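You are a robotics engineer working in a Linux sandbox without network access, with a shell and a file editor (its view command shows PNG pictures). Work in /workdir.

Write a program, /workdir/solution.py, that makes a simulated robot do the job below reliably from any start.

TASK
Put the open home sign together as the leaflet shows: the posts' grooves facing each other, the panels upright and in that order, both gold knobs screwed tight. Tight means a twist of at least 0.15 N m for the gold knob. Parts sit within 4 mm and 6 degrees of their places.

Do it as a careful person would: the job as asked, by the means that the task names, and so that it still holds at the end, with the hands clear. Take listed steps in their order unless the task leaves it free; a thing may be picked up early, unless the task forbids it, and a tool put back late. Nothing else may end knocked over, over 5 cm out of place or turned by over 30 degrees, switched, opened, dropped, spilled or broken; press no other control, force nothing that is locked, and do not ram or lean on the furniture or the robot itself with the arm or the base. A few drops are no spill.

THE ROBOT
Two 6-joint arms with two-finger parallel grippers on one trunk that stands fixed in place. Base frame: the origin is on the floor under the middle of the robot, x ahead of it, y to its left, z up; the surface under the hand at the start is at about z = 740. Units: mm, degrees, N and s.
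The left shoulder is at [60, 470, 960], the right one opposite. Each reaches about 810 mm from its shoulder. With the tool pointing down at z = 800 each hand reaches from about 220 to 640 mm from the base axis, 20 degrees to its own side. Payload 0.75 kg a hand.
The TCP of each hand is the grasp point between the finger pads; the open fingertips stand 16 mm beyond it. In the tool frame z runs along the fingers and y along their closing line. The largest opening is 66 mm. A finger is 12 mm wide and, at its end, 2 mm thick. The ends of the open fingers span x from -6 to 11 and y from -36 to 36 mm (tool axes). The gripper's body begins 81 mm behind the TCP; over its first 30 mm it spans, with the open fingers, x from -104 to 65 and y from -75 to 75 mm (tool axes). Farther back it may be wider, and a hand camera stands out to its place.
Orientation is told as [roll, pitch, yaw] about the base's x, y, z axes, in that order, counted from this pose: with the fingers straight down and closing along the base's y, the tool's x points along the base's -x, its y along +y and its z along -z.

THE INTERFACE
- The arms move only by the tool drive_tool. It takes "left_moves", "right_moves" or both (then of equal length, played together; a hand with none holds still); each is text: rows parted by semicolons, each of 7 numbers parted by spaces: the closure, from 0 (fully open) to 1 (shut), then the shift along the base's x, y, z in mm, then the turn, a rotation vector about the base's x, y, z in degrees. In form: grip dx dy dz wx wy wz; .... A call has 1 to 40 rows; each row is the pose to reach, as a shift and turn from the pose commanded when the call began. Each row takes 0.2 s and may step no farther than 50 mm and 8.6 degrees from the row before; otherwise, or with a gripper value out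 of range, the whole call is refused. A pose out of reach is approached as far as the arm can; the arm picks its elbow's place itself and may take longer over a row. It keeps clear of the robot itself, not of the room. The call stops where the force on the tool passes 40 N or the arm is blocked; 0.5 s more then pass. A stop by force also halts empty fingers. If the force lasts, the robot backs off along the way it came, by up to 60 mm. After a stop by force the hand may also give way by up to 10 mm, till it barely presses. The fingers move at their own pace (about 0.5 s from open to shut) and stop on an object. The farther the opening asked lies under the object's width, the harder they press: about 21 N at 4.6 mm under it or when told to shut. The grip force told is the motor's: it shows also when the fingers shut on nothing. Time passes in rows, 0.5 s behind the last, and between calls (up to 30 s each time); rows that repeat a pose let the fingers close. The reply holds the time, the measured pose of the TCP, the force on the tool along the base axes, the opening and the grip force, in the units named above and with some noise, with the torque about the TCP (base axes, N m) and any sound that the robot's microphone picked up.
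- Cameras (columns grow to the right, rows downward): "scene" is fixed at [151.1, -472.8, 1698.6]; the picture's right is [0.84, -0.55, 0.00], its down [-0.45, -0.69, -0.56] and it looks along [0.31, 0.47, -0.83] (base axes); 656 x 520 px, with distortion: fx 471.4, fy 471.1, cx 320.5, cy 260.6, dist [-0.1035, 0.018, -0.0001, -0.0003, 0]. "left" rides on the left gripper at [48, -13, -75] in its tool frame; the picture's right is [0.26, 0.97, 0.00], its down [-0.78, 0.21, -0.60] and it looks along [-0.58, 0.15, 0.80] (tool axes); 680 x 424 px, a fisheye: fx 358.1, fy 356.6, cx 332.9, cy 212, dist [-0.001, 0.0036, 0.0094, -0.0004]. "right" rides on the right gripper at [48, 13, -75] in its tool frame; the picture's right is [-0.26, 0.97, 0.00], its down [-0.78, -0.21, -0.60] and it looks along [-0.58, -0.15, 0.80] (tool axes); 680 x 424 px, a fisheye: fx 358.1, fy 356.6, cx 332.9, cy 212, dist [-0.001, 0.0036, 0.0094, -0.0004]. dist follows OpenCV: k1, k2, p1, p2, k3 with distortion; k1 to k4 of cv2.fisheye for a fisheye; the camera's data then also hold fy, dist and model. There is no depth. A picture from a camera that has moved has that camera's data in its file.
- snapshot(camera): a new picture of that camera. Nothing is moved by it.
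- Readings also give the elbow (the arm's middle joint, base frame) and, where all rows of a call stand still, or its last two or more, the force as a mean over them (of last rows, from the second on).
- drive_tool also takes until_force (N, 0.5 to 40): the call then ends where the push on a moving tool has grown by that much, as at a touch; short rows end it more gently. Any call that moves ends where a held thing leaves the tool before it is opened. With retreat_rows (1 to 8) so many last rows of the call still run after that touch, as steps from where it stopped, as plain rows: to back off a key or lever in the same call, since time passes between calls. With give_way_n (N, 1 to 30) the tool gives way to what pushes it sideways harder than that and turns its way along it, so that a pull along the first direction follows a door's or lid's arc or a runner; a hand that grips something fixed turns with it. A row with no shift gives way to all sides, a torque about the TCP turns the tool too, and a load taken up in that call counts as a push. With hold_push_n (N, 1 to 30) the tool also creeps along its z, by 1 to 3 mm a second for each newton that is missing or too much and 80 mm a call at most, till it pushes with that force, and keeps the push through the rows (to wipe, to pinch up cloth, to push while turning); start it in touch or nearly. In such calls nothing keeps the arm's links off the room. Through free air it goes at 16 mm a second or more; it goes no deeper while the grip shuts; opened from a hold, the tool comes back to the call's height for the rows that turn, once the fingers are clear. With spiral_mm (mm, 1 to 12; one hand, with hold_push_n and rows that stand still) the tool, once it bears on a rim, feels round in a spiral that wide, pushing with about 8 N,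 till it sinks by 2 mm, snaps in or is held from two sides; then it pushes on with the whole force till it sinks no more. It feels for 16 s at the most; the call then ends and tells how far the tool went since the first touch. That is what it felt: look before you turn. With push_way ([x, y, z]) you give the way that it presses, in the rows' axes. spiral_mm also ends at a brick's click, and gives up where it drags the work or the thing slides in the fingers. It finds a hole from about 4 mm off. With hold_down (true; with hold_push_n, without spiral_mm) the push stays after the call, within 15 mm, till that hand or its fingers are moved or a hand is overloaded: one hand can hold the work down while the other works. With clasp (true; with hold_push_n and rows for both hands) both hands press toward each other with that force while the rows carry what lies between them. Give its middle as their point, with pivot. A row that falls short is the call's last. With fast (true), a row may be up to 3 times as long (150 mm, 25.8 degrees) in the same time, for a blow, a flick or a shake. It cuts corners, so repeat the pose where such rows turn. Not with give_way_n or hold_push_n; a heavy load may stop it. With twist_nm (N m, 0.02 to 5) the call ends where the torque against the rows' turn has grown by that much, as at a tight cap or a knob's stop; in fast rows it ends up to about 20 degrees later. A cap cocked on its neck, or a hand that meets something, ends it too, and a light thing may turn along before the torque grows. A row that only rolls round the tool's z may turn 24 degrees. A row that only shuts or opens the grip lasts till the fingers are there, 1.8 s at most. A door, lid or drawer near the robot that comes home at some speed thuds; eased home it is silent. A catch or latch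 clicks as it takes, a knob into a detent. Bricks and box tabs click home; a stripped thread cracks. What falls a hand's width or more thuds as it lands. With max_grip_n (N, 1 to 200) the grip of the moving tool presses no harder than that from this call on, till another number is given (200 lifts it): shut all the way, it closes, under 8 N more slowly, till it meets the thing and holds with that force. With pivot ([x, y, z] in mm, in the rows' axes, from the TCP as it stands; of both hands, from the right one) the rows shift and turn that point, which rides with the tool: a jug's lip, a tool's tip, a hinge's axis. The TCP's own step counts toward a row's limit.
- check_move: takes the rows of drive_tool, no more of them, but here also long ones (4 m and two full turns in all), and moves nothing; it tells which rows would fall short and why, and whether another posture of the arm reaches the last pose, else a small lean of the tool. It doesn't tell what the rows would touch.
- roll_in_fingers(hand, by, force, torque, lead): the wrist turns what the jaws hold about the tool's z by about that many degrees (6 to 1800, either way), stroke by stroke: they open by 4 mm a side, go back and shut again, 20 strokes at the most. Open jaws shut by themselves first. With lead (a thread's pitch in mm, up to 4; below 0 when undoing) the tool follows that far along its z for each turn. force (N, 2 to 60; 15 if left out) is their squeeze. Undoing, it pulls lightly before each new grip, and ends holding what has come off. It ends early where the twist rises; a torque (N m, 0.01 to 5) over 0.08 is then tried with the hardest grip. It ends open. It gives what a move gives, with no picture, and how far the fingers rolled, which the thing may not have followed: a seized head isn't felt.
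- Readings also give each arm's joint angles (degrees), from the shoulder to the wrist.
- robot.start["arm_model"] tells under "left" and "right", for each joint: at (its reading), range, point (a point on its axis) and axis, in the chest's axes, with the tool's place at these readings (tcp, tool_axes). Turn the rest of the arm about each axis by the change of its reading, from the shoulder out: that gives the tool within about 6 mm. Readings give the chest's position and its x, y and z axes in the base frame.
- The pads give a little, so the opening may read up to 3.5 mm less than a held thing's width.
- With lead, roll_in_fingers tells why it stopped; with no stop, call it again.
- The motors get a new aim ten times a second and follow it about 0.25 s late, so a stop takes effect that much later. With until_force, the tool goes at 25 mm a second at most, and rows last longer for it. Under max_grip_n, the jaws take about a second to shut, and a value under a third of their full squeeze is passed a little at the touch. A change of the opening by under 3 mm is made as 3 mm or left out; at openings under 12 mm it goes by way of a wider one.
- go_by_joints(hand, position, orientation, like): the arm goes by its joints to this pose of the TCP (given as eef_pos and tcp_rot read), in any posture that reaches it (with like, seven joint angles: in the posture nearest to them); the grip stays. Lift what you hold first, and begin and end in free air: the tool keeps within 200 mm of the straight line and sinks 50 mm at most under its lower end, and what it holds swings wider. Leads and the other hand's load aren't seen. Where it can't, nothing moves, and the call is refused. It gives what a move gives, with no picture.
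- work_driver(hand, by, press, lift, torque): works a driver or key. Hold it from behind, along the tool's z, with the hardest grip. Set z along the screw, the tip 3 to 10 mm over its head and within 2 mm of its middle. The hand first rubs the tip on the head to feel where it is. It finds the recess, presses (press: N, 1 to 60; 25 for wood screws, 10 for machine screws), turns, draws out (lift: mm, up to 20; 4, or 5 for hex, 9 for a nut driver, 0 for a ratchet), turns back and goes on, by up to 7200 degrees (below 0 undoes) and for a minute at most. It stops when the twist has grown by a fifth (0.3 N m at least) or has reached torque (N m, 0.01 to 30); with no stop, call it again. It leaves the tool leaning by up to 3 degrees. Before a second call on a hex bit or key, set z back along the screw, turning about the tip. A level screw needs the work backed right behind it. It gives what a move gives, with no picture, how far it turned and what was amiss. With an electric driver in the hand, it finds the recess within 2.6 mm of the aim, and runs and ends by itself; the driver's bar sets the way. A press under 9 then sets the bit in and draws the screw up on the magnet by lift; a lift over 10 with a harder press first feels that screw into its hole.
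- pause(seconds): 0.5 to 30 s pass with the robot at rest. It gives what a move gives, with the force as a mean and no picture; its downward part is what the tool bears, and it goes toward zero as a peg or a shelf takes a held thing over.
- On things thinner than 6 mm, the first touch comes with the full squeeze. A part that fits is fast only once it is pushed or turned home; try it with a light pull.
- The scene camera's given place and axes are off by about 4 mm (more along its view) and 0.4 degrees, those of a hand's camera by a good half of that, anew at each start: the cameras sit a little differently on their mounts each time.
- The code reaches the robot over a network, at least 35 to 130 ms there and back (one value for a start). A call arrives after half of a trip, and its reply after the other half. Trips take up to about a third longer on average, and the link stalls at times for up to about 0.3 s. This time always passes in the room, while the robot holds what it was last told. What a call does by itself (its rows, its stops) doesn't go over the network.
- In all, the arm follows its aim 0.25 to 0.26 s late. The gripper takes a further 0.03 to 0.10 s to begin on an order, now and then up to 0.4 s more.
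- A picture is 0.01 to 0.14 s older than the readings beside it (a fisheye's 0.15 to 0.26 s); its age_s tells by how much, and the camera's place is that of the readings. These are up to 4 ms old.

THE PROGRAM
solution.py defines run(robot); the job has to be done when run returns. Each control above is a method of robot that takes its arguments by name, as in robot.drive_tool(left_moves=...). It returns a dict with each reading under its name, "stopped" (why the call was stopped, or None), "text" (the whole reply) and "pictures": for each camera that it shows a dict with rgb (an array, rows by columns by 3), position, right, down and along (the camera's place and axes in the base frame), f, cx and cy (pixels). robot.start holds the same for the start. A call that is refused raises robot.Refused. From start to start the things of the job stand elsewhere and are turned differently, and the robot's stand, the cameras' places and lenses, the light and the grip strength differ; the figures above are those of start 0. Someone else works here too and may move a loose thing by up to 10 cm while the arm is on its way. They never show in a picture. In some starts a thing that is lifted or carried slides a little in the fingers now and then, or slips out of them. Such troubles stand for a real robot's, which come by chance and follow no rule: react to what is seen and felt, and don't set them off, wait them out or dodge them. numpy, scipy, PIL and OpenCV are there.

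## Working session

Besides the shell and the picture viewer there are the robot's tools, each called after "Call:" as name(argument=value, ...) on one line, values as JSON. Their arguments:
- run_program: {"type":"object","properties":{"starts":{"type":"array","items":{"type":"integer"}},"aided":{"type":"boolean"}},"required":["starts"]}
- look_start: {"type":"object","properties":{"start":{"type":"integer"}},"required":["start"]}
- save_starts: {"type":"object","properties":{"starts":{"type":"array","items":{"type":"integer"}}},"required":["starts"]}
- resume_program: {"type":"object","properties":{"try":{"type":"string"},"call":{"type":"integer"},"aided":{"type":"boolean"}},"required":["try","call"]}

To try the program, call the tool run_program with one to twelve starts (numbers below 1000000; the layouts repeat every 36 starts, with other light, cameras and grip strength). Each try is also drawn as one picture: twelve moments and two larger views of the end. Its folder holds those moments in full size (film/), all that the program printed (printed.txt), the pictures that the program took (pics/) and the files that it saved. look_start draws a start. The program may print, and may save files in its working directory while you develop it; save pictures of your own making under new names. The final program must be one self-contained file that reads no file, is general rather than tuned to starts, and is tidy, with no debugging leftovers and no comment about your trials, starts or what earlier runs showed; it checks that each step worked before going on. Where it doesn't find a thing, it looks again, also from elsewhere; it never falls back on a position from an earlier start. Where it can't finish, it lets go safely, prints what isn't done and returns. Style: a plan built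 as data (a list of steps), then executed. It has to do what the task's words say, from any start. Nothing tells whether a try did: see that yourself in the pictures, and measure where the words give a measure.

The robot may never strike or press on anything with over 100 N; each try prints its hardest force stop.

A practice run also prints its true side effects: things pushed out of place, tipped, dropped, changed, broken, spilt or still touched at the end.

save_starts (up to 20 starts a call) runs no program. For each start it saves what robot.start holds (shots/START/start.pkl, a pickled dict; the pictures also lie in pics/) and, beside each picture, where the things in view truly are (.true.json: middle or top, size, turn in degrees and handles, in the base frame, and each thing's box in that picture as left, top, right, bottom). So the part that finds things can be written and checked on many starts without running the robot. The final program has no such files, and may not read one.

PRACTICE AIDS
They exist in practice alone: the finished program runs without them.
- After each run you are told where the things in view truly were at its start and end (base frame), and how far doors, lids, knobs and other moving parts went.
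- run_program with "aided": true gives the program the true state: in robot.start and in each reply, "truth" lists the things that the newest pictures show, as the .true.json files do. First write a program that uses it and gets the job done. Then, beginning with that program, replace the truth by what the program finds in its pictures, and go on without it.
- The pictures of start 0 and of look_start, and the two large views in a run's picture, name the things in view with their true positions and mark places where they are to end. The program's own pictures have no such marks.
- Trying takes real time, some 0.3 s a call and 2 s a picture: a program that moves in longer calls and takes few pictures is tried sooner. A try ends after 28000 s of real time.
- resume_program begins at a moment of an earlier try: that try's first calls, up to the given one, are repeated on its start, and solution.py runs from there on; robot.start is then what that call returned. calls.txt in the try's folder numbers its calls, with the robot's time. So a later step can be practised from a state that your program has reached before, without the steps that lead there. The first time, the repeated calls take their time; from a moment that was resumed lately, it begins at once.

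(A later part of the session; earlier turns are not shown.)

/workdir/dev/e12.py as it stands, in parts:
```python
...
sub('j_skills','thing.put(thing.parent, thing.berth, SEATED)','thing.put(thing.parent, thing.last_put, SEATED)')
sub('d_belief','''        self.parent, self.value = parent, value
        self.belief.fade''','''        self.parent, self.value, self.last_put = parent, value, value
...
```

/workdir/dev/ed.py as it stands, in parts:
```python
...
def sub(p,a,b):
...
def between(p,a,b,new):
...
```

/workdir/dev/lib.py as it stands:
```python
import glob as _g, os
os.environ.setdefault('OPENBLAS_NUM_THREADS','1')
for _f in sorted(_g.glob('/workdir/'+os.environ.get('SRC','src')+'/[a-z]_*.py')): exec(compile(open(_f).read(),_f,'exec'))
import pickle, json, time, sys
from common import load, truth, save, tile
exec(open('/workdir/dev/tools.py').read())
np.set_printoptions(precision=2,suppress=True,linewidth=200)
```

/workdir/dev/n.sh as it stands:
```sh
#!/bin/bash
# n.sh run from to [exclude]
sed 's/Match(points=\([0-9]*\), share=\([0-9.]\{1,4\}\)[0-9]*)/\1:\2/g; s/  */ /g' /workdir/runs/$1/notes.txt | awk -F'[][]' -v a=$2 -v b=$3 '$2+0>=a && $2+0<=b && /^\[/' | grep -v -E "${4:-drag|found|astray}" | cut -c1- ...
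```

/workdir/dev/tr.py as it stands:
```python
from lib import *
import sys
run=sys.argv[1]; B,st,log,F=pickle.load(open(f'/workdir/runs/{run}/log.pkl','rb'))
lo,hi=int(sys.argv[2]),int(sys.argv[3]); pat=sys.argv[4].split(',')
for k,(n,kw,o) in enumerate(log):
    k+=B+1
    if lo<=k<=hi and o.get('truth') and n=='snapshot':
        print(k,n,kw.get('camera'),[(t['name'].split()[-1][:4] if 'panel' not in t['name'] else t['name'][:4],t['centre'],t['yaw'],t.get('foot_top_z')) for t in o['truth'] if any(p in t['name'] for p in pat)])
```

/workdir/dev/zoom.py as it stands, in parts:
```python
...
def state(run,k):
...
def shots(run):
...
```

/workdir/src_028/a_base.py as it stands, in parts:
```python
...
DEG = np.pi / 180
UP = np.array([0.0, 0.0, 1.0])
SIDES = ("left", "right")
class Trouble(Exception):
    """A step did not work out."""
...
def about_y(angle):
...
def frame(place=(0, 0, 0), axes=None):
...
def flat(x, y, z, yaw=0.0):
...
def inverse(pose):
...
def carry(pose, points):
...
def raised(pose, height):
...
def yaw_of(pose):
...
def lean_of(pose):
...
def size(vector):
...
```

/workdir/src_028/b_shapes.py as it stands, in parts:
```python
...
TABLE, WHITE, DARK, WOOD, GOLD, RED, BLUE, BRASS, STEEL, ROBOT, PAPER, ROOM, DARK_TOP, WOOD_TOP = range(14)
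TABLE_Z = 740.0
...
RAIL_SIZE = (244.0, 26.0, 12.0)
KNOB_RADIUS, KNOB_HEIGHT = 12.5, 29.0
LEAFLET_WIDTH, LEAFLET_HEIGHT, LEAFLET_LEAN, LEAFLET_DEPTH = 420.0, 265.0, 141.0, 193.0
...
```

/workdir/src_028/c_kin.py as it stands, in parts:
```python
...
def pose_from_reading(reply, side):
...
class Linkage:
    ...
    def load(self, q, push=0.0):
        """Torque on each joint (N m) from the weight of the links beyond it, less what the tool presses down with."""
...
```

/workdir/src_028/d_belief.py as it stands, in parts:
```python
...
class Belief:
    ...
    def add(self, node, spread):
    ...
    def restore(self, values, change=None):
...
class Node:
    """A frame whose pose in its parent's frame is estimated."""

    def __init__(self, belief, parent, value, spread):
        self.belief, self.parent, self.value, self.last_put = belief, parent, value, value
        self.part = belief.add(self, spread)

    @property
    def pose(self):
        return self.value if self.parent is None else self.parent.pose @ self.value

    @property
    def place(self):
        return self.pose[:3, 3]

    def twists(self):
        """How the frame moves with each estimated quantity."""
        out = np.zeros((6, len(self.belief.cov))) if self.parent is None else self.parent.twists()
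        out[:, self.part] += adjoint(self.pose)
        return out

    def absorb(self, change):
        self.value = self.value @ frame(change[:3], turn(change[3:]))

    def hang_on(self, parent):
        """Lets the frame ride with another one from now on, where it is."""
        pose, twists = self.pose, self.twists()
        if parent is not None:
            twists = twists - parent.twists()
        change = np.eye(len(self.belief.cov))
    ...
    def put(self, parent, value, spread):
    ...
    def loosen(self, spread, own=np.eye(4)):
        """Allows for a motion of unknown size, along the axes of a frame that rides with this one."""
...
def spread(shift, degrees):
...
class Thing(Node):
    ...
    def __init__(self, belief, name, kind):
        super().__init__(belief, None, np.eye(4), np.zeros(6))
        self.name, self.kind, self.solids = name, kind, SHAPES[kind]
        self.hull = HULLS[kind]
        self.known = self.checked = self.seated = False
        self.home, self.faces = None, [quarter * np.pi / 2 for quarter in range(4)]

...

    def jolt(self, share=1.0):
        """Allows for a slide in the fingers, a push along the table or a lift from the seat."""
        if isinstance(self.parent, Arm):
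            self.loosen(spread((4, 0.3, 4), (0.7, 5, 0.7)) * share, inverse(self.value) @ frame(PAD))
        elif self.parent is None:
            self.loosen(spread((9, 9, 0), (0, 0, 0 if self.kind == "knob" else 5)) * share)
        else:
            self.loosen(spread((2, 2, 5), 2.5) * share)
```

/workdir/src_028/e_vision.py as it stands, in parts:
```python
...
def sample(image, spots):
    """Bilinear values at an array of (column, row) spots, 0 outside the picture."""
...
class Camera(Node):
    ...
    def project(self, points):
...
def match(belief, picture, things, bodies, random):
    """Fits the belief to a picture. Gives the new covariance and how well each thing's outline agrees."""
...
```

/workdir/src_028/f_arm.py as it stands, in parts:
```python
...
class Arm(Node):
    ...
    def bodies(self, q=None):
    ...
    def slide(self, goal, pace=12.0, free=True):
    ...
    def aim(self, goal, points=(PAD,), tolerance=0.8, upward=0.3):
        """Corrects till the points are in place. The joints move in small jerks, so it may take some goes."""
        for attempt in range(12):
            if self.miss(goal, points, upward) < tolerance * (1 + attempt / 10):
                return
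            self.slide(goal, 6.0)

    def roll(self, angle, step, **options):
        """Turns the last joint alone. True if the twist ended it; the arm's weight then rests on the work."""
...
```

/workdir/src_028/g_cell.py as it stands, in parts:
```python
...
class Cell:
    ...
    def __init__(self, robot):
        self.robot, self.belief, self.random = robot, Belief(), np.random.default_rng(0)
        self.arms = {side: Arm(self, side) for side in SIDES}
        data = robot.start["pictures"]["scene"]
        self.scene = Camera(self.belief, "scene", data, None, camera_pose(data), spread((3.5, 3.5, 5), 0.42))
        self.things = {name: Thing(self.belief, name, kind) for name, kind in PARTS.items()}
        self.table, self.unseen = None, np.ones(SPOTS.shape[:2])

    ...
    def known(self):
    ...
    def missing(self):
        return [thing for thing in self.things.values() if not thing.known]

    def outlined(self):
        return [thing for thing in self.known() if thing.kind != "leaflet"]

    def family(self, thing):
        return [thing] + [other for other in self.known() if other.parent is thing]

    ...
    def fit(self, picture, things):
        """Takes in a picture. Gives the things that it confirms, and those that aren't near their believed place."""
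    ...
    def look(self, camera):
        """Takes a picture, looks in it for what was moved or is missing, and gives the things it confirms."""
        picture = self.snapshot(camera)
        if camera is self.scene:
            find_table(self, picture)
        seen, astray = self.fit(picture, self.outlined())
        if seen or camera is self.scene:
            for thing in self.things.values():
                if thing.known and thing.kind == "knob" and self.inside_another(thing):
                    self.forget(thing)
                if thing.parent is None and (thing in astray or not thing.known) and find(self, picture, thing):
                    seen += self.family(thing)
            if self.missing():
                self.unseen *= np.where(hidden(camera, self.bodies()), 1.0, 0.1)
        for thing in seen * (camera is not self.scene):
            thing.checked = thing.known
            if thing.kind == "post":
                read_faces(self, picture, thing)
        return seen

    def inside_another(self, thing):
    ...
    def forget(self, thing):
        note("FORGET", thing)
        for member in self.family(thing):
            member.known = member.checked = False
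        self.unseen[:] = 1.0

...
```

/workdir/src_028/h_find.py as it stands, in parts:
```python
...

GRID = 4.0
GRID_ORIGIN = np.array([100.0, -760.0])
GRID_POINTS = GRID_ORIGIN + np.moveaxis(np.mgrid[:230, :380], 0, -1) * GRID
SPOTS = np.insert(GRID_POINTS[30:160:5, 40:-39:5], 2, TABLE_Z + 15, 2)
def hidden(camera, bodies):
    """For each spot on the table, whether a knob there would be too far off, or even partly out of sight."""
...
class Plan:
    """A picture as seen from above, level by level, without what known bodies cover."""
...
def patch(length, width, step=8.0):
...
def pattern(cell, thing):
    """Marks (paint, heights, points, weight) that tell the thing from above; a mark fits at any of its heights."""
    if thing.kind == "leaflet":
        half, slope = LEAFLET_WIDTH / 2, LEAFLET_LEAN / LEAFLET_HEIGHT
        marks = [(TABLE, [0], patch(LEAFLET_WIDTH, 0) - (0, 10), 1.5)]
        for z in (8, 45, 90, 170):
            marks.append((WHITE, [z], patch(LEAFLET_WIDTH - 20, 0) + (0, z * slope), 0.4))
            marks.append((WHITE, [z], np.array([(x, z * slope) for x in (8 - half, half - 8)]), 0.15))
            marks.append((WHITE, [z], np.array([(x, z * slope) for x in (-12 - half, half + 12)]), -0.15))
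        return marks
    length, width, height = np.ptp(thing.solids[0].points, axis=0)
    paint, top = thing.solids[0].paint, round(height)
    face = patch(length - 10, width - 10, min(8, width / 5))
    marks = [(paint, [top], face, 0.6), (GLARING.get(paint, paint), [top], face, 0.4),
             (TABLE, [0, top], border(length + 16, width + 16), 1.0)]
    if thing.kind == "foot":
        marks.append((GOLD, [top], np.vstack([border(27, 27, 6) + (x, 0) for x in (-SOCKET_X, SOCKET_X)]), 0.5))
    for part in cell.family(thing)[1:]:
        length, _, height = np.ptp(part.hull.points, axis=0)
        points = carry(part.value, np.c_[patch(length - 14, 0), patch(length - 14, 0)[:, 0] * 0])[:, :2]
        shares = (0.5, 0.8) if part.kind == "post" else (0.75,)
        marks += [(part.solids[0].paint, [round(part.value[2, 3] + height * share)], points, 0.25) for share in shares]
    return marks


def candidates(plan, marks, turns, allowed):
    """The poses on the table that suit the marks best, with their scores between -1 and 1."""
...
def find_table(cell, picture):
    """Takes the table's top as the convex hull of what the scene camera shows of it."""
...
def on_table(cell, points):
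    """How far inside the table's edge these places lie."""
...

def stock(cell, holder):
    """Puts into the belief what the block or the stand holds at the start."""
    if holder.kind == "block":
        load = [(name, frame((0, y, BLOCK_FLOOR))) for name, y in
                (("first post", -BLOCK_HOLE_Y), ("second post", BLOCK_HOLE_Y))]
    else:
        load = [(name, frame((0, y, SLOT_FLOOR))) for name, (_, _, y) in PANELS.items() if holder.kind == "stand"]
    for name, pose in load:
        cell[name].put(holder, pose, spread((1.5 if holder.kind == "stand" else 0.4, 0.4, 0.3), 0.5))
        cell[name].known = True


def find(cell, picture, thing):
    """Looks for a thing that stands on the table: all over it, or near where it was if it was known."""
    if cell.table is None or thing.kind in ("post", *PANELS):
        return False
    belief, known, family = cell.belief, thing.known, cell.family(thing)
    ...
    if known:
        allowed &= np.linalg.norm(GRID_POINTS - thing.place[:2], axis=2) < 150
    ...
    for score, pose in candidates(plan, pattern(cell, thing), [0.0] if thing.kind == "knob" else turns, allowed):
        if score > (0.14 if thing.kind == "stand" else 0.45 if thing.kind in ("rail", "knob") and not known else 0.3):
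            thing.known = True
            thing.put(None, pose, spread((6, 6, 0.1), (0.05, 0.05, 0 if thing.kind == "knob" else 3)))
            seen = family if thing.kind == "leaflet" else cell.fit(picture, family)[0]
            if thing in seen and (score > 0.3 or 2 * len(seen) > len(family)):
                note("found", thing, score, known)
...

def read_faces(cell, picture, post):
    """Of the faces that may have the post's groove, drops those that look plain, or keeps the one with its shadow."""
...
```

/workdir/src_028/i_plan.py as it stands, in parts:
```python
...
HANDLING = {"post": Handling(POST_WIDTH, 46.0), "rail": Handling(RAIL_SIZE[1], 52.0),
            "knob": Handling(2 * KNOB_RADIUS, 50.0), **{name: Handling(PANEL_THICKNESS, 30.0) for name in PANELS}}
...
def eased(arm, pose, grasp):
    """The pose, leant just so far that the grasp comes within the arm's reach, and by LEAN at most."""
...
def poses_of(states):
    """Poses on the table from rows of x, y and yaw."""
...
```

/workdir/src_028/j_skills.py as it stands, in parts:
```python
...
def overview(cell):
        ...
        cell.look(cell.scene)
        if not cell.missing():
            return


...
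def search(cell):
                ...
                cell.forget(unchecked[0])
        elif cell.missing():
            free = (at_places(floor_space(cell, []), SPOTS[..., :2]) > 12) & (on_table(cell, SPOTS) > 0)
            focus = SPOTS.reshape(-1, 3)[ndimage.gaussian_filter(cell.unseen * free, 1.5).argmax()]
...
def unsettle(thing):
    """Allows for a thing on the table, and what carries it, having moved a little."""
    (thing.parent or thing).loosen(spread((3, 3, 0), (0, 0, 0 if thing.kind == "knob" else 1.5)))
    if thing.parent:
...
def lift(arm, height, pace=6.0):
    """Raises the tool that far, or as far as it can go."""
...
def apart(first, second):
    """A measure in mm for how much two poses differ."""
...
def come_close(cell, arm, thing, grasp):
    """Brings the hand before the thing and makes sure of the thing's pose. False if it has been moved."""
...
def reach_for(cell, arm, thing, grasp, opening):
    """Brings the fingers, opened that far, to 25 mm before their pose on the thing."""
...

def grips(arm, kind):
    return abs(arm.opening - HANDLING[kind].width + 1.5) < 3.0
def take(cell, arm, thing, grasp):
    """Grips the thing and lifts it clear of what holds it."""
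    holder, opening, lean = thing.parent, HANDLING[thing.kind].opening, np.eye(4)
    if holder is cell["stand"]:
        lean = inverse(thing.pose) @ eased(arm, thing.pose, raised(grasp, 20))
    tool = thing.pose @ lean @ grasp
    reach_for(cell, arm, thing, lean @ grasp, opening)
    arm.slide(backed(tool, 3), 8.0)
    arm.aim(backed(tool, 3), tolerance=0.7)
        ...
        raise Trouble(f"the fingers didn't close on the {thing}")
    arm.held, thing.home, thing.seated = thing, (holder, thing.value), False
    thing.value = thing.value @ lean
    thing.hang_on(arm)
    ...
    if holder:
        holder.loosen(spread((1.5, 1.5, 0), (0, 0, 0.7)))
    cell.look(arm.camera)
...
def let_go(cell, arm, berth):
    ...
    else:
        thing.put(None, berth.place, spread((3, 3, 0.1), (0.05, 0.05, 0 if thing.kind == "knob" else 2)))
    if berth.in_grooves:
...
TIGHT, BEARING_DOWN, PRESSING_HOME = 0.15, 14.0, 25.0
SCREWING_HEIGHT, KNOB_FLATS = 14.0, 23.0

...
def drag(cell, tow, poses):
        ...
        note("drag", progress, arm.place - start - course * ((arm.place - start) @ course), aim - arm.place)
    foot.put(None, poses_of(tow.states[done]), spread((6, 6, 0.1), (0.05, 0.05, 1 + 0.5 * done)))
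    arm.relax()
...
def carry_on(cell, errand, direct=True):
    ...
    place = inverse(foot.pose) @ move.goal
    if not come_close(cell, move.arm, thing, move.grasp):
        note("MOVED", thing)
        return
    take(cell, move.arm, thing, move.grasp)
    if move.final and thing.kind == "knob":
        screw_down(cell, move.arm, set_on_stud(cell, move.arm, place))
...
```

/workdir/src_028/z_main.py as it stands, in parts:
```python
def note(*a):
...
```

```bash
cd /workdir; bash dev/n.sh 028_start26 335 385 "drag" | cut -c1-220 | head -40; cd dev; python sh.py 028_start26 346 360 left;  python tr.py 028_start26 340 380 rail; cd ..; grep -l "left the tool" runs/*/notes.txt; grep -h "left the tool" runs/*/notes.txt | cut -c1-100; grep -c jolted runs/028*/notes.txt
```

```text
[343] placed red panel True 0.37 [ 0. 0.3 0.4 0.2 -0.1 0. ] 3.16
[343] cpu 9 t 741
[343] STEP 10 lay the rail on the posts
[343] move rail 1.92 left arm True tilt 30.00 [22.8 0. 15.4] [414.9 -96.1 900.8]
[353] gripped rail 25.10 1.75 lean 0.00
[356] left err -0.2,1.5,0.8 zspan 12.8/13 True
[357] TROUBLE the left arm stopped: stopped in row 5 (left hand): the held thing left the tool; the commanded pose is now the measured one
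[357] FORGET rail
[363] found rail 0.98 False
[368] move rail 1.92 left arm True tilt 30.00 [22.8 0. 15.4] [415.1 -95.6 900.8]
[380] gripped rail 25.10 2.91 lean 0.00
[383] left err -0.8,1.2,0.2 zspan 12.2/13 True
346 24   cmd 0 330.5 338.6 -97.0 roll 6 tw -0.04 w 66.0 xyz 498.7 300.6 816.4 F -14 4 0 j 56.0 51.0 102.0  
349 3   cmd 0 0.0 0.0 0.0 roll 6 tw -0.05 w 51.9 xyz 499.6 300.0 817.7 F -15 6 -0 j 56.0 51.0 102.0  
350 9   cmd 0 -20.5 6.3 -40.0 roll 5 tw -0.02 w 51.9 xyz 477.2 309.3 777.8 F 1 1 -1 j 54.0 63.0 92.0  
351 8   cmd 0 -10.1 2.6 -19.8 roll 5 tw -0.03 w 51.9 xyz 467.5 312.0 758.0 F -12 4 0 j 54.0 67.0 88.0  
352 6   cmd 0 -1.5 0.3 -2.7 roll 5 tw 0.01 w 51.9 xyz 467.3 312.0 756.7 F -9 3 0 j 54.0 67.0 88.0  
353 3   cmd 1 0.0 0.0 0.0 roll 5 tw -0.01 w 25.1 xyz 467.3 311.9 756.7 F 4 -2 0 j 54.0 67.0 88.0  
354 10   cmd 1 0.6 -0.0 26.1 roll 5 tw -0.02 w 25.1 xyz 467.7 311.9 781.7 F 0 0 -3 j 52.0 67.0 90.0  
357 35   cmd 1 -7.7 -289.3 150.3 roll 1 tw -0.03 w 0.0 xyz 469.5 301.6 828.3 F -10 3 -0 j 47.0 65.0 96.0 stopped in row 5 (left hand): the held thing left the tool;  
358 2   cmd 1 0.0 0.0 0.0 roll 1 tw -0.05 w 0.0 xyz 469.6 301.6 828.4 F -8 3 0 j 47.0 65.0 96.0  
360 27   cmd 1 -410.4 321.3 211.7 roll 1 tw -0.00 w 0.0 xyz 63.9 620.9 1046.8 F -0 2 0 j -40.0 127.0 94.0  
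343 snapshot left [('rail', [443.0, 317.0, 746.0], -14.0, [740.0, 752.0])]
348 snapshot left [('rail', [443.0, 317.0, 746.0], -14.0, [740.0, 752.0])]
356 snapshot left [('rail', [444.0, 318.0, 771.0], -14.0, [765.0, 778.0])]
363 snapshot scene [('rail', [450.0, 304.0, 746.0], -17.0, [740.0, 752.0])]
368 snapshot left [('rail', [450.0, 304.0, 746.0], -17.0, [740.0, 752.0])]
371 snapshot left [('rail', [450.0, 304.0, 746.0], -17.0, [740.0, 752.0])]
runs/019_start0/notes.txt
runs/020_start0/notes.txt
runs/020_start6/notes.txt
runs/020_start8/notes.txt
runs/023_start18/notes.txt
runs/024_start21/notes.txt
runs/028_start26/notes.txt
<run_path>.Trouble: the left arm stopped: stopped in row 10 (left hand): the held thing left the too
[612] TROUBLE the right arm stopped: stopped in row 13 (right hand): the held thing left the tool; t
[656] TROUBLE the right arm stopped: stopped in row 11 (right hand): the held thing left the tool; t
[702] TROUBLE the right arm stopped: stopped in row 10 (right hand): the held thing left the tool; t
[352] TROUBLE the left arm stopped: stopped in row 5 (left hand): the held thing left the tool; the 
[417] TROUBLE the right arm stopped: stopped in row 8 (right hand): the held thing left the tool; th
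[545] TROUBLE the left arm stopped: stopped in row 11 (left hand): the held thing left the tool; the
[568] TROUBLE the left arm stopped: stopped in row 8 (left hand): the held thing left the tool; the 
[586] TROUBLE the left arm stopped: stopped in row 11 (left hand): the held thing left the tool; the
[627] TROUBLE the right arm stopped: stopped in row 8 (right hand): the held thing left the tool; th
[652] TROUBLE the right arm stopped: stopped in row 4 (right hand): the held thing left the tool; th
[672] TROUBLE the right arm stopped: stopped in row 8 (right hand): the held thing left the tool; th
[692] TROUBLE the right arm stopped: stopped in row 5 (right hand): the held thing left the tool; th
[444] TROUBLE the left arm stopped: stopped in row 7 (left hand): the held thing left the tool; the 
[800] TROUBLE the left arm stopped: stopped in row 9 (left hand): the held thing left the tool; the 
Trouble while trying to screw the second knob tight: the left arm stopped: stopped in row 9 (left ha
[357] TROUBLE the left arm stopped: stopped in row 5 (left hand): the held thing left the tool; the 
Trouble while trying to lay the rail on the posts: the left arm stopped: stopped in row 5 (left hand
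runs/028_start0/notes.txt:7
runs/028_start1/notes.txt:6
runs/028_start19/notes.txt:5
runs/028_start2/notes.txt:6
runs/028_start21/notes.txt:7
runs/028_start24/notes.txt:13
runs/028_start25/notes.txt:7
runs/028_start26/notes.txt:6
runs/028_start3/notes.txt:7
runs/028_start4/notes.txt:9
runs/028_start5/notes.txt:9
runs/028_start6/notes.txt:4
```

```bash
cd /workdir; for r in 019_start0 020_start0 020_start6 020_start8 023_start18; do echo == $r; grep -E "left the tool|gripped|STEP" runs/$r/notes.txt | grep -B2 "left the tool" | cut -c1-110 | head -12; done; ls runs | sed 's/_start.*//' | uniq -c | tr '\n' ' '
```

```text
== 019_start0
[417] STEP 8 screw the first knob tight
[426] gripped second knob 22.30 0.18
<run_path>.Trouble: the left arm stopped: stopped in row 10 (left hand): the held thing left the tool; the com
== 020_start0
[515] STEP 9 screw the first knob tight
[528] gripped second knob 22.30 0.13
[612] TROUBLE the right arm stopped: stopped in row 13 (right hand): the held thing left the tool; the command
[656] TROUBLE the right arm stopped: stopped in row 11 (right hand): the held thing left the tool; the command
[702] TROUBLE the right arm stopped: stopped in row 10 (right hand): the held thing left the tool; the command
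== 020_start6
[328] STEP 8 lay the rail on the posts
[348] gripped rail 25.10 1.83
[352] TROUBLE the left arm stopped: stopped in row 5 (left hand): the held thing left the tool; the commanded 
--
[404] STEP 9 screw the first knob tight
[413] gripped first knob 24.00 0.71
[417] TROUBLE the right arm stopped: stopped in row 8 (right hand): the held thing left the tool; the commande
[432] gripped first knob 24.00 0.66
[545] TROUBLE the left arm stopped: stopped in row 11 (left hand): the held thing left the tool; the commanded
[568] TROUBLE the left arm stopped: stopped in row 8 (left hand): the held thing left the tool; the commanded 
[586] TROUBLE the left arm stopped: stopped in row 11 (left hand): the held thing left the tool; the commanded
== 020_start8
[535] STEP 9 screw the first knob tight
[545] gripped first knob 23.40 0.19
[627] TROUBLE the right arm stopped: stopped in row 8 (right hand): the held thing left the tool; the commande
[652] TROUBLE the right arm stopped: stopped in row 4 (right hand): the held thing left the tool; the commande
[672] TROUBLE the right arm stopped: stopped in row 8 (right hand): the held thing left the tool; the commande
[692] TROUBLE the right arm stopped: stopped in row 5 (right hand): the held thing left the tool; the commande
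== 023_start18
[431] STEP 9 lay the rail on the posts
[440] gripped rail 25.00 1.05
[444] TROUBLE the left arm stopped: stopped in row 7 (left hand): the held thing left the tool; the commanded 
      1 002       1 004       1 005       1 006       1 007       3 008       1 009       2 010       1 011       1 012       1 013       1 014       1 015       1 016       1 017       4 018       4 019      12 020       1 021       2 022      12 023       4 024       1 025       1 026      12 027      12 028 
```

```bash
cd /workdir; ls shots | wc -l; ls shots/0 shots/0/pics; python - <<'E'
import json
t=json.load(open('/workdir/shots/0/pics/000_scene.true.json'))
print(str(t)[:900])
E
cd dev; python - <<'E'
import pickle,glob,re,collections
from lib import *
out=[]
for d in sorted(glob.glob('/workdir/runs/02[78]_*')):
    B,st,log,F=pickle.load(open(d+'/log.pkl','rb'))
    for k,(n,kw,o) in enumerate(log):
        if n!='drive_tool': continue
        for side in SIDES:
            if side+'_moves' in kw:
                rows=kw[side+'_moves'].split(';'); last=np.array(rows[-1].split(),float)
                P0=pose_from_reading(log[k-1][2],side) if side+'_eef_pos' in log[k-1][2] else None
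                if P0 is None or len(rows) not in (8,9) or last[0]>0.6: continue
                a=last[1:4]@P0[:3,2]
                if 19<a<27 and size(last[1:4])<a+1:
                    P=pose_from_reading(o,side); out.append((a-(P[:3,3]-P0[:3,3])@P0[:3,2],d[-11:],k+1))
out.sort(); print(len(out),[(round(a,1),b,c) for a,b,c in out[:3]+out[-8:]])
E
```

```text
36
shots/0:
pics
start.pkl

shots/0/pics:
000_left.json
000_left.png
000_left.true.json
000_right.json
000_right.png
000_right.true.json
000_scene.json
000_scene.png
000_scene.true.json
{'time_s': 0.0, 'things': [{'name': 'black sign foot', 'centre': [485.0, -12.0, 752.0], 'size': [270.0, 100.0, 24.0], 'yaw': 172.0, 'tilt': 0, 'foot_top_z': [740.0, 764.0], 'box': [284, 248, 395, 328]}, {'name': 'white grooved post', 'centre': [425.0, 188.0, 833.0], 'size': [20.0, 20.0, 175.0], 'yaw': -120.0, 'tilt': 0, 'foot_top_z': [746.0, 921.0]}, {'name': 'white grooved post', 'centre': [494.0, 148.0, 833.0], 'size': [20.0, 20.0, 175.0], 'yaw': -120.0, 'tilt': 0, 'foot_top_z': [746.0, 921.0], 'box': [293, 193, 303, 223]}, {'name': 'white times panel', 'centre': [359.0, -266.0, 764.0], 'size': [189.0, 5.0, 32.0], 'yaw': -121.0, 'tilt': 0, 'foot_top_z': [748.0, 780.0], 'box': [349, 357, 360, 455]}, {'name': 'blue sale panel', 'centre': [462.0, -328.0, 782.0], 'size': [189.0, 5.0, 68.0], 'yaw': -121.0, 'tilt': 0, 'foot_top_z': [748.0, 816.0], 'box': [404, 348, 428, 452]}, {'name': 'red 
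220 [(np.float64(-3.1), '027_start32', 416), (np.float64(-2.9), '027_start35', 525), (np.float64(-2.6), '027_start32', 97), (np.float64(1.9), '027_start31', 479), (np.float64(2.0), '027_start32', 121), (np.float64(2.1), '027_start32', 43), (np.float64(2.2), '/028_start5', 194), (np.float64(2.4), '028_start24', 186), (np.float64(3.0), '027_start30', 654), (np.float64(4.1), '028_start24', 477), (np.float64(5.8), '028_start24', 69)]
```

```bash
cd /workdir/dev; cat > t37.py <<'E'
from zoom import *
tiles=[]; done=set()
for d in sorted(glob.glob('/workdir/runs/02[0378]_*'),reverse=True):
    run=d.split('/')[-1]; s=int(run.split('start')[1])
    if s in done: continue
    try: cell,B,log=state(run,1)
    except Exception as e: continue
    L=cell['leaflet']
    if not L.known: continue
    done.add(s)
    img=cv2.imread(f'/workdir/shots/{s}/pics/000_scene.png')
    u,v=np.meshgrid(np.linspace(-210,210,210),np.linspace(1,0,150))
    pts=carry(L.pose,np.stack([u,v*LEAFLET_LEAN,v*LEAFLET_HEIGHT],-1))
    t=sample(img,cell.scene.project(pts)); cv2.putText(t,str(s),(180,15),0,0.5,(0,0,255),1); tiles.append((s,t))
tiles=[t for s,t in sorted(tiles,key=lambda a:a[0])]; print(sorted(done))
while len(tiles)%6: tiles.append(tiles[0]*0)
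cv2.imwrite('/workdir/view/a0.png',np.vstack([np.hstack(tiles[k:k+6]) for k in range(0,len(tiles),6)]))
E
python t37.py
```

```text
[0, 1, 2, 3, 4, 5, 6, 7, 8, 9, 10, 11, 12, 13, 14, 15, 16, 17, 18, 19, 20, 21, 22, 23, 24, 25, 26, 27, 28, 29, 30, 31, 32, 33, 34, 35]
```

View /workdir/view/a0.png

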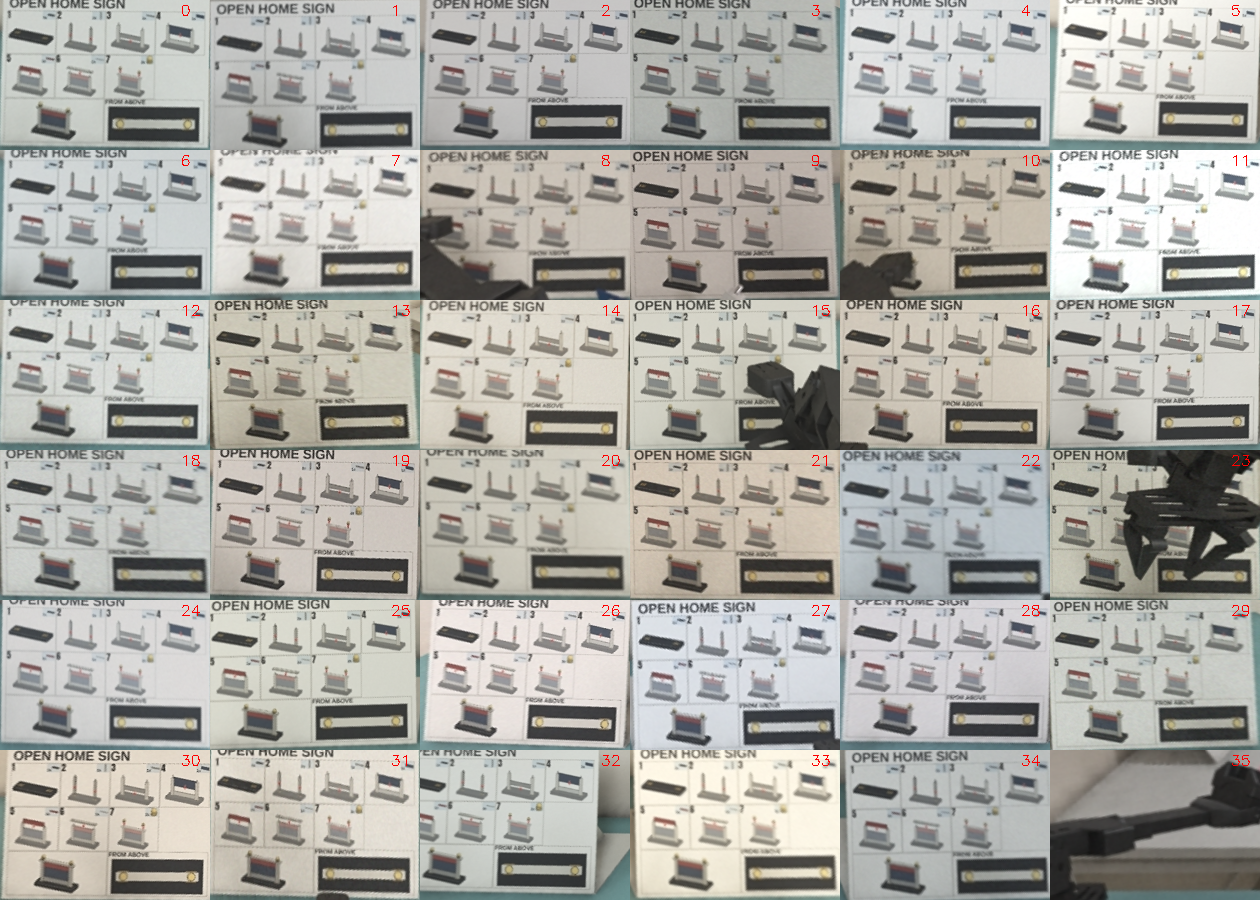

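```bash
cd /workdir; grep -E "found leaflet" runs/02[378]_*/notes.txt | sed 's/runs.0//; s/.notes.txt//; s/found leaflet//' | tr '\n' ' '; echo; grep -h -E "^\[[0-9]+\] lea" runs/027_start3[25]/notes.txt | cut -c1-60; cd dev; python - <<'E'
from zoom import *
import json
for run in ['027_start35','027_start32']:
    cell,B,log=state(run,1); L=cell['leaflet']; print(run,L.place,yaw_of(L.pose)/DEG, [(t['name'],t['centre'],t['yaw']) for t in log[3][2].get('truth',[]) if 'leaf' in t['name']])
    print(sorted(glob.glob(f'/workdir/runs/{run}/o*scene.jpg'))[:4])
ims=[]
for run in ['027_start35','027_start32']:
    cell,B,log=state(run,1); L=cell['leaflet']
    sn,fs=shots(run); f=[f for f in fs if 'scene' in f][0]; im=cv2.imread(f)
    p=cell.scene.project(carry(L.pose,L.hull.points)).astype(np.int32); cv2.polylines(im,[cv2.convexHull(p)],True,(0,0,255),1)
    T=cell.table.points; p=cell.scene.project(T[T[:,2]>700]).astype(np.int32); cv2.polylines(im,[cv2.convexHull(p)],True,(255,0,0),1)
    ims.append(im)
cv2.imwrite('/workdir/view/a0.png',np.hstack(ims))
E
```

```text
23_start12:[4]  0.88 False 23_start13:[4]  0.88 False 23_start14:[4]  0.89 False 23_start15:[4]  0.92 False 23_start16:[4]  0.95 False 23_start17:[4]  0.89 False 23_start18:[4]  0.94 False 23_start19:[4]  0.90 False 23_start20:[4]  0.92 False 23_start21:[4]  0.92 False 23_start22:[4]  0.91 False 23_start23:[4]  0.75 False 27_start24:[4]  0.92 False 27_start25:[4]  0.91 False 27_start26:[4]  0.83 False 27_start27:[4]  0.89 False 27_start28:[4]  0.89 False 27_start29:[4]  0.93 False 27_start30:[4]  0.90 False 27_start31:[4]  0.94 False 27_start32:[4]  0.65 False 27_start33:[4]  0.90 False 27_start34:[4]  0.91 False 27_start35:[4]  0.68 False 28_start0:[4]  0.92 False 28_start1:[4]  0.96 False 28_start19:[4]  0.90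 False 28_start2:[4]  0.88 False 28_start21:[4]  0.92 False 28_start24:[4]  0.92 False 28_start25:[4]  0.91 False 28_start26:[4]  0.83 False 28_start3:[4]  0.94 False 28_start4:[4]  0.95 False 28_start5:[4]  0.86 False 28_start6:[4]  0.92 False 
[37] leal -15.6,-71.6,-1.0/2 | stas -0.8,0.6,0.6/1 | foof -1
027_start35 [ 548. -532.  740.] -179.99999999999932 []
['/workdir/runs/027_start35/o004_scene.jpg', '/workdir/runs/027_start35/o007_scene.jpg', '/workdir/runs/027_start35/o010_scene.jpg', '/workdir/runs/027_start35/o013_scene.jpg']
027_start32 [652. -52. 740.] -88.00000000000459 []
['/workdir/runs/027_start32/o004_scene.jpg']
```

View /workdir/view/a0.png

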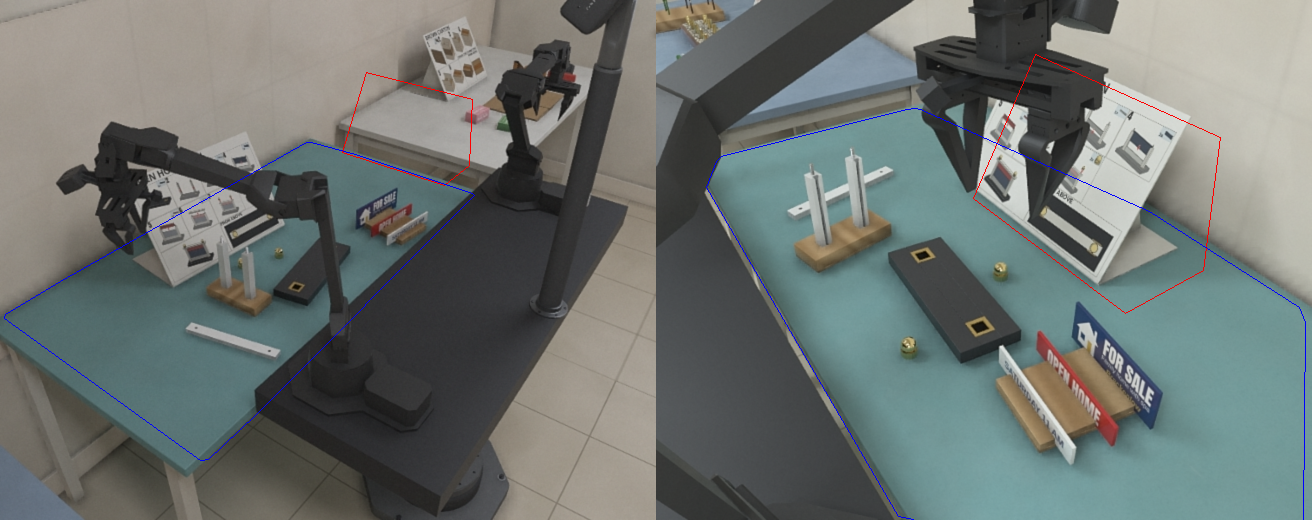

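```bash
cd /workdir; cat dev/ed.py; cat dev/x_wedge.py; cat dev/tools.py | head -60; cat dev/lib.py; grep -n "leaflet" src/*.py | cut -c1-150
```

```text
def path(p): return '/workdir/'+(p if '/' in p else 'src/'+p+'.py')
def sub(p,a,b):
    p=path(p); s=open(p).read(); assert s.count(a)==1,(p,a,s.count(a)); open(p,'w').write(s.replace(a,b))
def between(p,a,b,new):
    p=path(p); s=open(p).read(); i=s.index(a); j=s.index(b,i+1) if b else len(s); open(p,'w').write(s[:i]+new+s[j:])
_thaw=thaw
def thaw(data,robot):
    cell=_thaw(data,robot); foot=cell['foot']
    k=[k for k in loose(cell,'knob')][0]; k.put(foot,seat('knob',free_ends(cell,'knob')[0]),spread((.5,.5,4),.3))
    for t in cell.family(foot)[1:]: t.last_put=t.value
    for a in cell.arms.values():
        a.read(robot.start); a.lose_command(); a.closure=1-a.opening/66
    cell.arms['left'].closure=1
    global REC; REC=cell.robot
    recover(cell)
    return cell
RESUME=(800,)+RESUME[1:]
KIND={'black sign foot':'foot','white grooved post':'post','white times panel':'white panel','blue sale panel':'blue panel','red open home panel':'red panel','white top rail':'rail','gold knob':'knob','post block':'block','panel stand':'stand','sign leaflet':'leaflet'}
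def true_pose(t):
    p=flat(t['centre'][0],t['centre'][1],t['foot_top_z'][0],t['yaw']*DEG)
    return p@frame((0,-96.5,0)) if 'leaflet' in t['name'] else p
def overlay(pic,z=1,outline=None):
    o=outline or getattr(pic,'outline',None)
    im=cv2.resize((255*(pic.rgb/255.)**.8).astype(np.uint8),None,fx=z,fy=z,interpolation=cv2.INTER_CUBIC)
    if o is None or len(o.own)==0: return im
    sp=pic.camera.project(o.points())
    miss=getattr(o,'miss',np.zeros(len(sp))); cl=getattr(o,'clarity',np.ones(len(sp)))
    for s,m,c,cr in zip(sp,miss,cl,o.crease):
        col=(255,0,255) if c<.25 else (255,0,0) if abs(m)>1.2 else (0,120,255) if cr else (0,255,0)
        cv2.circle(im,(int(((s[0]+.5)*z-.5)*16),int(((s[1]+.5)*z-.5)*16)),14 if z>1 else 10,col,-1,cv2.LINE_AA,4)
    return im
def versus(cell,T,names=None):
    out=[]
    for th in cell.things.values():
        c=[t for t in T if KIND.get(t['name'])==th.kind]
        if not c or (names and th.name not in names): continue
        if not th.known: out.append(th.name+' MISSING'); continue
        mid=carry(th.pose,(0,96.5,132) if th.kind=='leaflet' else th.hull.middle)
        t=min(c,key=lambda t:size(t['centre']-mid)); d=mid-t['centre']
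        a=0 if th.kind=='knob' else wrap(yaw_of(th.pose)-t['yaw']*DEG,np.pi if th.kind in('foot','rail') else 2*np.pi)/DEG
        out.append('%s %.1f,%.1f,%.1f/%.0f'%(th.name[:3]+th.kind[:1],*d,a))
    return ' | '.join(out)
def held_error(cell,th,T):
    c=[t for t in T if KIND.get(t['name'])==th.kind]; f=[t for t in T if KIND.get(t['name'])=='foot']
    if not c or not f: return ''
    mid=carry(th.pose,th.hull.middle); t=min(c,key=lambda t:size(t['centre']-mid)); zs=carry(th.pose,th.hull.points)[:,2]
    d=mid-t['centre']-(carry(cell['foot'].pose,(0,0,12))-f[0]['centre'])
    return 'err %.1f,%.1f,%.1f zspan %.1f/%.0f'%(*d,np.ptp(zs),np.ptp(t['foot_top_z']))
import glob as _g, os
os.environ.setdefault('OPENBLAS_NUM_THREADS','1')
for _f in sorted(_g.glob('/workdir/'+os.environ.get('SRC','src')+'/[a-z]_*.py')): exec(compile(open(_f).read(),_f,'exec'))
import pickle, json, time, sys
from common import load, truth, save, tile
exec(open('/workdir/dev/tools.py').read())
np.set_printoptions(precision=2,suppress=True,linewidth=200)
src/b_shapes.py:100:def leaflet_shape():
src/b_shapes.py:130:    "leaflet": leaflet_shape(),
src/b_shapes.py:134:HULLS = {kind: solids[0] if kind == "leaflet" else hull_of(solids) for kind, solids in SHAPES.items()}
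src/b_shapes.py:135:SKINS = {kind: skin([hull], 10) for kind, hull in HULLS.items() if kind != "leaflet"}
src/g_cell.py:13:        self.obstacles = [(inverse(thing.pose), thing.hull, 25.0 * (thing.kind == "leaflet"))
src/g_cell.py:77:PARTS = {"leaflet": "leaflet", "stand": "stand", "block": "block", "foot": "foot", "rail": "rail",
src/g_cell.py:103:        return [thing for thing in self.known() if thing.kind != "leaflet"]
src/h_find.py:56:    if thing.kind == "leaflet":
src/h_find.py:135:    turns = np.arange(0, 2 * np.pi if thing.kind in ("stand", "leaflet") else np.pi, 4 * DEG) - np.pi
src/h_find.py:148:            seen = family if thing.kind == "leaflet" else cell.fit(picture, family)[0]
src/j_skills.py:51:    missing = [thing for thing in cell.missing() if thing.kind != "leaflet"]
```

```bash
cd /workdir/dev; cat > e18.py <<'E'
from ed import *
# ---- things on the table
sub('b_shapes','KNOB_RADIUS, KNOB_HEIGHT = 12.5, 29.0','KNOB_RADIUS, KNOB_FLATS, KNOB_HEIGHT = 12.5, 23.0, 29.0\nON_ITS_SIDE = frame((-KNOB_HEIGHT / 2, 0, KNOB_FLATS / 2), about_y(np.pi / 2))')
sub('j_skills','SCREWING_HEIGHT, KNOB_FLATS = 14.0, 23.0','SCREWING_HEIGHT = 14.0')
sub('d_belief','self.known = self.checked = self.seated = False','self.known = self.checked = self.seated = self.may_lie = False')
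sub('d_belief','''    def jolt(self, share=1.0):''','''    @property
    def lies(self):
        return lean_of(self.pose) > 45 * DEG

    def nudge(self, shift, degrees):
        """Allows for a motion along the table."""
        round_ = self.kind == "knob" and not self.lies
        self.loosen(spread((shift, shift, 0), (0, 0, 0 if round_ else degrees)), frame(axes=self.pose[:3, :3].T))

    def lay(self, pose, shift, degrees):
        """Takes the thing to rest on the table, at about this pose."""
        self.put(None, pose, spread(0.1, 0.05))
        self.nudge(shift, degrees)

    def jolt(self, share=1.0):''')
sub('d_belief','''self.loosen(spread((9, 9, 0), (0, 0, 0 if self.kind == "knob" else 5)) * share)''','self.nudge(9 * share, 5 * share)')
sub('j_skills','''(thing.parent or thing).loosen(spread((3, 3, 0), (0, 0, 0 if thing.kind == "knob" else 1.5)))''','(thing.parent or thing).nudge(3, 1.5)')
sub('j_skills','holder.loosen(spread((1.5, 1.5, 0), (0, 0, 0.7)))','holder.nudge(1.5, 0.7)')
sub('j_skills','''thing.put(None, berth.place, spread((3, 3, 0.1), (0.05, 0.05, 0 if thing.kind == "knob" else 2)))''','thing.lay(berth.place, 3, 2)')
sub('j_skills','foot.put(None, poses_of(tow.states[done]), spread((6, 6, 0.1), (0.05, 0.05, 1 + 0.5 * done)))','foot.lay(poses_of(tow.states[done]), 6, 1 + 0.5 * done)')
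# ---- leaflet
sub('g_cell','self.table, self.unseen = None, np.ones(SPOTS.shape[:2])','self.table, self.leaflet_score, self.unseen = None, 0.3, np.ones(SPOTS.shape[:2])')
sub('g_cell','if not thing.known]\n\n    def outlined','if not thing.known and thing.kind != "leaflet"]\n\n    def outlined')
between('g_cell','        if camera is self.scene:\n            find_table','        for thing in seen * (camera','''        if camera is self.scene:
            find_table(self, picture)
            find_leaflet(self, picture)
        for knob in self.fallen():
            try_postures(self, picture, knob)
        seen, astray = self.fit(picture, self.outlined())
        for thing in astray:
            thing.checked = False
        if seen or camera is self.scene:
            for thing in self.things.values():
                if thing.known and thing.kind == "knob" and self.inside_another(thing):
                    self.forget(thing)
                if thing.parent is None and thing in astray + self.missing() and find(self, picture, thing):
                    seen += self.family(thing)
            if self.missing() or camera is self.scene:
                self.unseen *= np.where(hidden(camera, self.bodies()), 1.0, 0.1)
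''')
sub('g_cell','''    def family(self, thing):''','''    def fallen(self):
        return [thing for thing in self.known() if thing.may_lie]

    def family(self, thing):''')
sub('g_cell','''        note("FORGET", thing)
''','''        note("FORGET", thing)
        thing.may_lie = thing.kind == "knob"
''')
between('h_find','    if thing.kind == "leaflet":\n        half','    length, width, height = np.ptp(thing.solids[0]','')
sub('h_find','''def stock(cell, holder):''','''def find_leaflet(cell, picture):
    """Keeps the best match of the leaflet so far; the arms have to stay clear of it."""
    leaflet, half = cell["leaflet"], LEAFLET_WIDTH / 2
    if cell.table is None or cell.leaflet_score > CLEAR_MATCH:
        return
    marks = [(TABLE, [0], patch(LEAFLET_WIDTH, 0) - (0, 10), 1.5)]
    for z in (8, 45, 90, 170):
        y = z * LEAFLET_LEAN / LEAFLET_HEIGHT
        marks += [(WHITE, [z], patch(LEAFLET_WIDTH - 20, 0) + (0, y), 0.4),
                  (WHITE, [z], np.array([(8 - half, y), (half - 8, y)]), 0.15),
                  (WHITE, [z], np.array([(-12 - half, y), (half + 12, y)]), -0.15)]
    plan = Plan(picture, [body for body in cell.bodies() if body[0] is not leaflet])
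    for score, pose in candidates(plan, marks, np.arange(-180, 180, 4) * DEG, on_table(cell, GRID_POINTS) > 60):
        if score > cell.leaflet_score:
            note("found", leaflet, score, pose[:2, 3], yaw_of(pose) / DEG)
            leaflet.known, leaflet.value, cell.leaflet_score = True, pose, score


def stock(cell, holder):''')
sub('h_find','GRID = 4.0\n','CLEAR_MATCH = 0.8\nGRID = 4.0\n')
sub('h_find','thing.kind in ("stand", "leaflet") else','thing.kind == "stand" else')
sub('h_find','''            thing.put(None, pose, spread((6, 6, 0.1), (0.05, 0.05, 0 if thing.kind == "knob" else 3)))
            seen = family if thing.kind == "leaflet" else cell.fit(picture, family)[0]
''','''            thing.lay(pose, 6, 3)
            if thing.may_lie:
                try_postures(cell, picture, thing)
            seen = cell.fit(picture, family)[0]
''')
sub('h_find','''def read_faces(''','''def try_postures(cell, picture, knob):
    """Gives a knob that may have fallen over the way of standing or lying that suits the picture best."""
    belief, middle = cell.belief, carry(knob.pose, UP * KNOB_HEIGHT / 2)[:2]
    values, cov, trials = belief.values(), belief.cov, []
    lying = [flat(*middle, TABLE_Z, heading * DEG) @ ON_ITS_SIDE for heading in range(0, 360, 30)]
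    for pose in [flat(*middle, TABLE_Z)] + lying:
        belief.cov = cov.copy()
        knob.lay(pose, 3, 12)
        result = match(belief, picture, [knob], cell.bodies, cell.random)[1][knob]
        trials.append((result.share + 0.03 * (not knob.lies), result.points, knob.pose))
        belief.restore(values)
        if not result.points:
            break
    belief.cov = cov
    share, points, pose = max(trials, key=lambda trial: trial[0])
    note("postures", knob, picture.camera.name, points, np.array([trial[0] for trial in trials]) * 10)
    if share > 0.6 and (points > 24 or not knob.checked):
        knob.lay(pose, 2, 5)


def read_faces(''')
sub('j_skills','''        if not cell.missing():
            return
''','''        if not cell.missing() and cell.leaflet_score > CLEAR_MATCH:
            return
''')
sub('j_skills','''    missing = [thing for thing in cell.missing() if thing.kind != "leaflet"]
    if missing:
        raise Trouble(f"not to be found: {missing}")''','''    if cell.missing():
        raise Trouble(f"not to be found: {cell.missing()}")''')
# ---- last look
sub('j_skills','''    """Grips the thing and lifts it clear of what holds it."""
    holder, opening, lean = thing.parent, HANDLING[thing.kind].opening, np.eye(4)
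    if holder is cell["stand"]:
        lean = inverse(thing.pose) @ eased(arm, thing.pose, raised(grasp, 20))
    tool = thing.pose @ lean @ grasp
    reach_for(cell, arm, thing, lean @ grasp, opening)
''','''    """Grips the thing and lifts it clear of what holds it. False if it has been moved meanwhile."""
    if not come_close(cell, arm, thing, grasp):
        return False
    holder, opening, lean = thing.parent, HANDLING[thing.kind].opening, np.eye(4)
    if holder is cell["stand"]:
        lean = inverse(thing.pose) @ eased(arm, thing.pose, raised(grasp, 20))
    reach_for(cell, arm, thing, lean @ grasp, opening)
    if holder is None and not still_there(cell, arm, thing):
        lift(arm, 45)
        return False
    tool = thing.pose @ lean @ grasp
''')
sub('j_skills','''def grips(arm, kind):''','''def still_there(cell, arm, thing):
    before = thing.pose
    thing.nudge(1, 0.5)
    cell.look(arm.camera)
    note("last look", thing, thing.checked, apart(before, thing.pose))
    return thing.checked and apart(before, thing.pose) < 10


def grips(arm, kind):''')
sub('j_skills','''    arm.held, thing.home, thing.seated = thing, (holder, thing.value), False
''','''    arm.held, thing.home, thing.seated = thing, (holder, thing.value), False
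''')
sub('j_skills','''        holder.nudge(1.5, 0.7)
    cell.look(arm.camera)
''','''        holder.nudge(1.5, 0.7)
    cell.look(arm.camera)
    return True
''')
sub('j_skills','''    if not come_close(cell, move.arm, thing, move.grasp):
        note("MOVED", thing)
        return
    take(cell, move.arm, thing, move.grasp)
''','''    if not take(cell, move.arm, thing, move.grasp):
        note("MOVED", thing)
        return
''')
sub('f_arm','''                return
            self.slide(goal, 6.0)
''','''                return
            if attempt > 2 and self.place[2] > goal[2, 3] + 4.5:
                raise Trouble(f"something is in the way of the {self}")
            self.slide(goal, 6.0)
''')
E
python e18.py; grep -n "may_lie\|fallen" ../src/*.py | cut -c1-140
```

```text
../src/d_belief.py:121:        self.known = self.checked = self.seated = self.may_lie = False
../src/g_cell.py:105:    def fallen(self):
../src/g_cell.py:106:        return [thing for thing in self.known() if thing.may_lie]
../src/g_cell.py:210:        for knob in self.fallen():
../src/g_cell.py:235:        thing.may_lie = thing.kind == "knob"
../src/h_find.py:159:            if thing.may_lie:
../src/h_find.py:173:    """Gives a knob that may have fallen over the way of standing or lying that suits the picture best."""
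```

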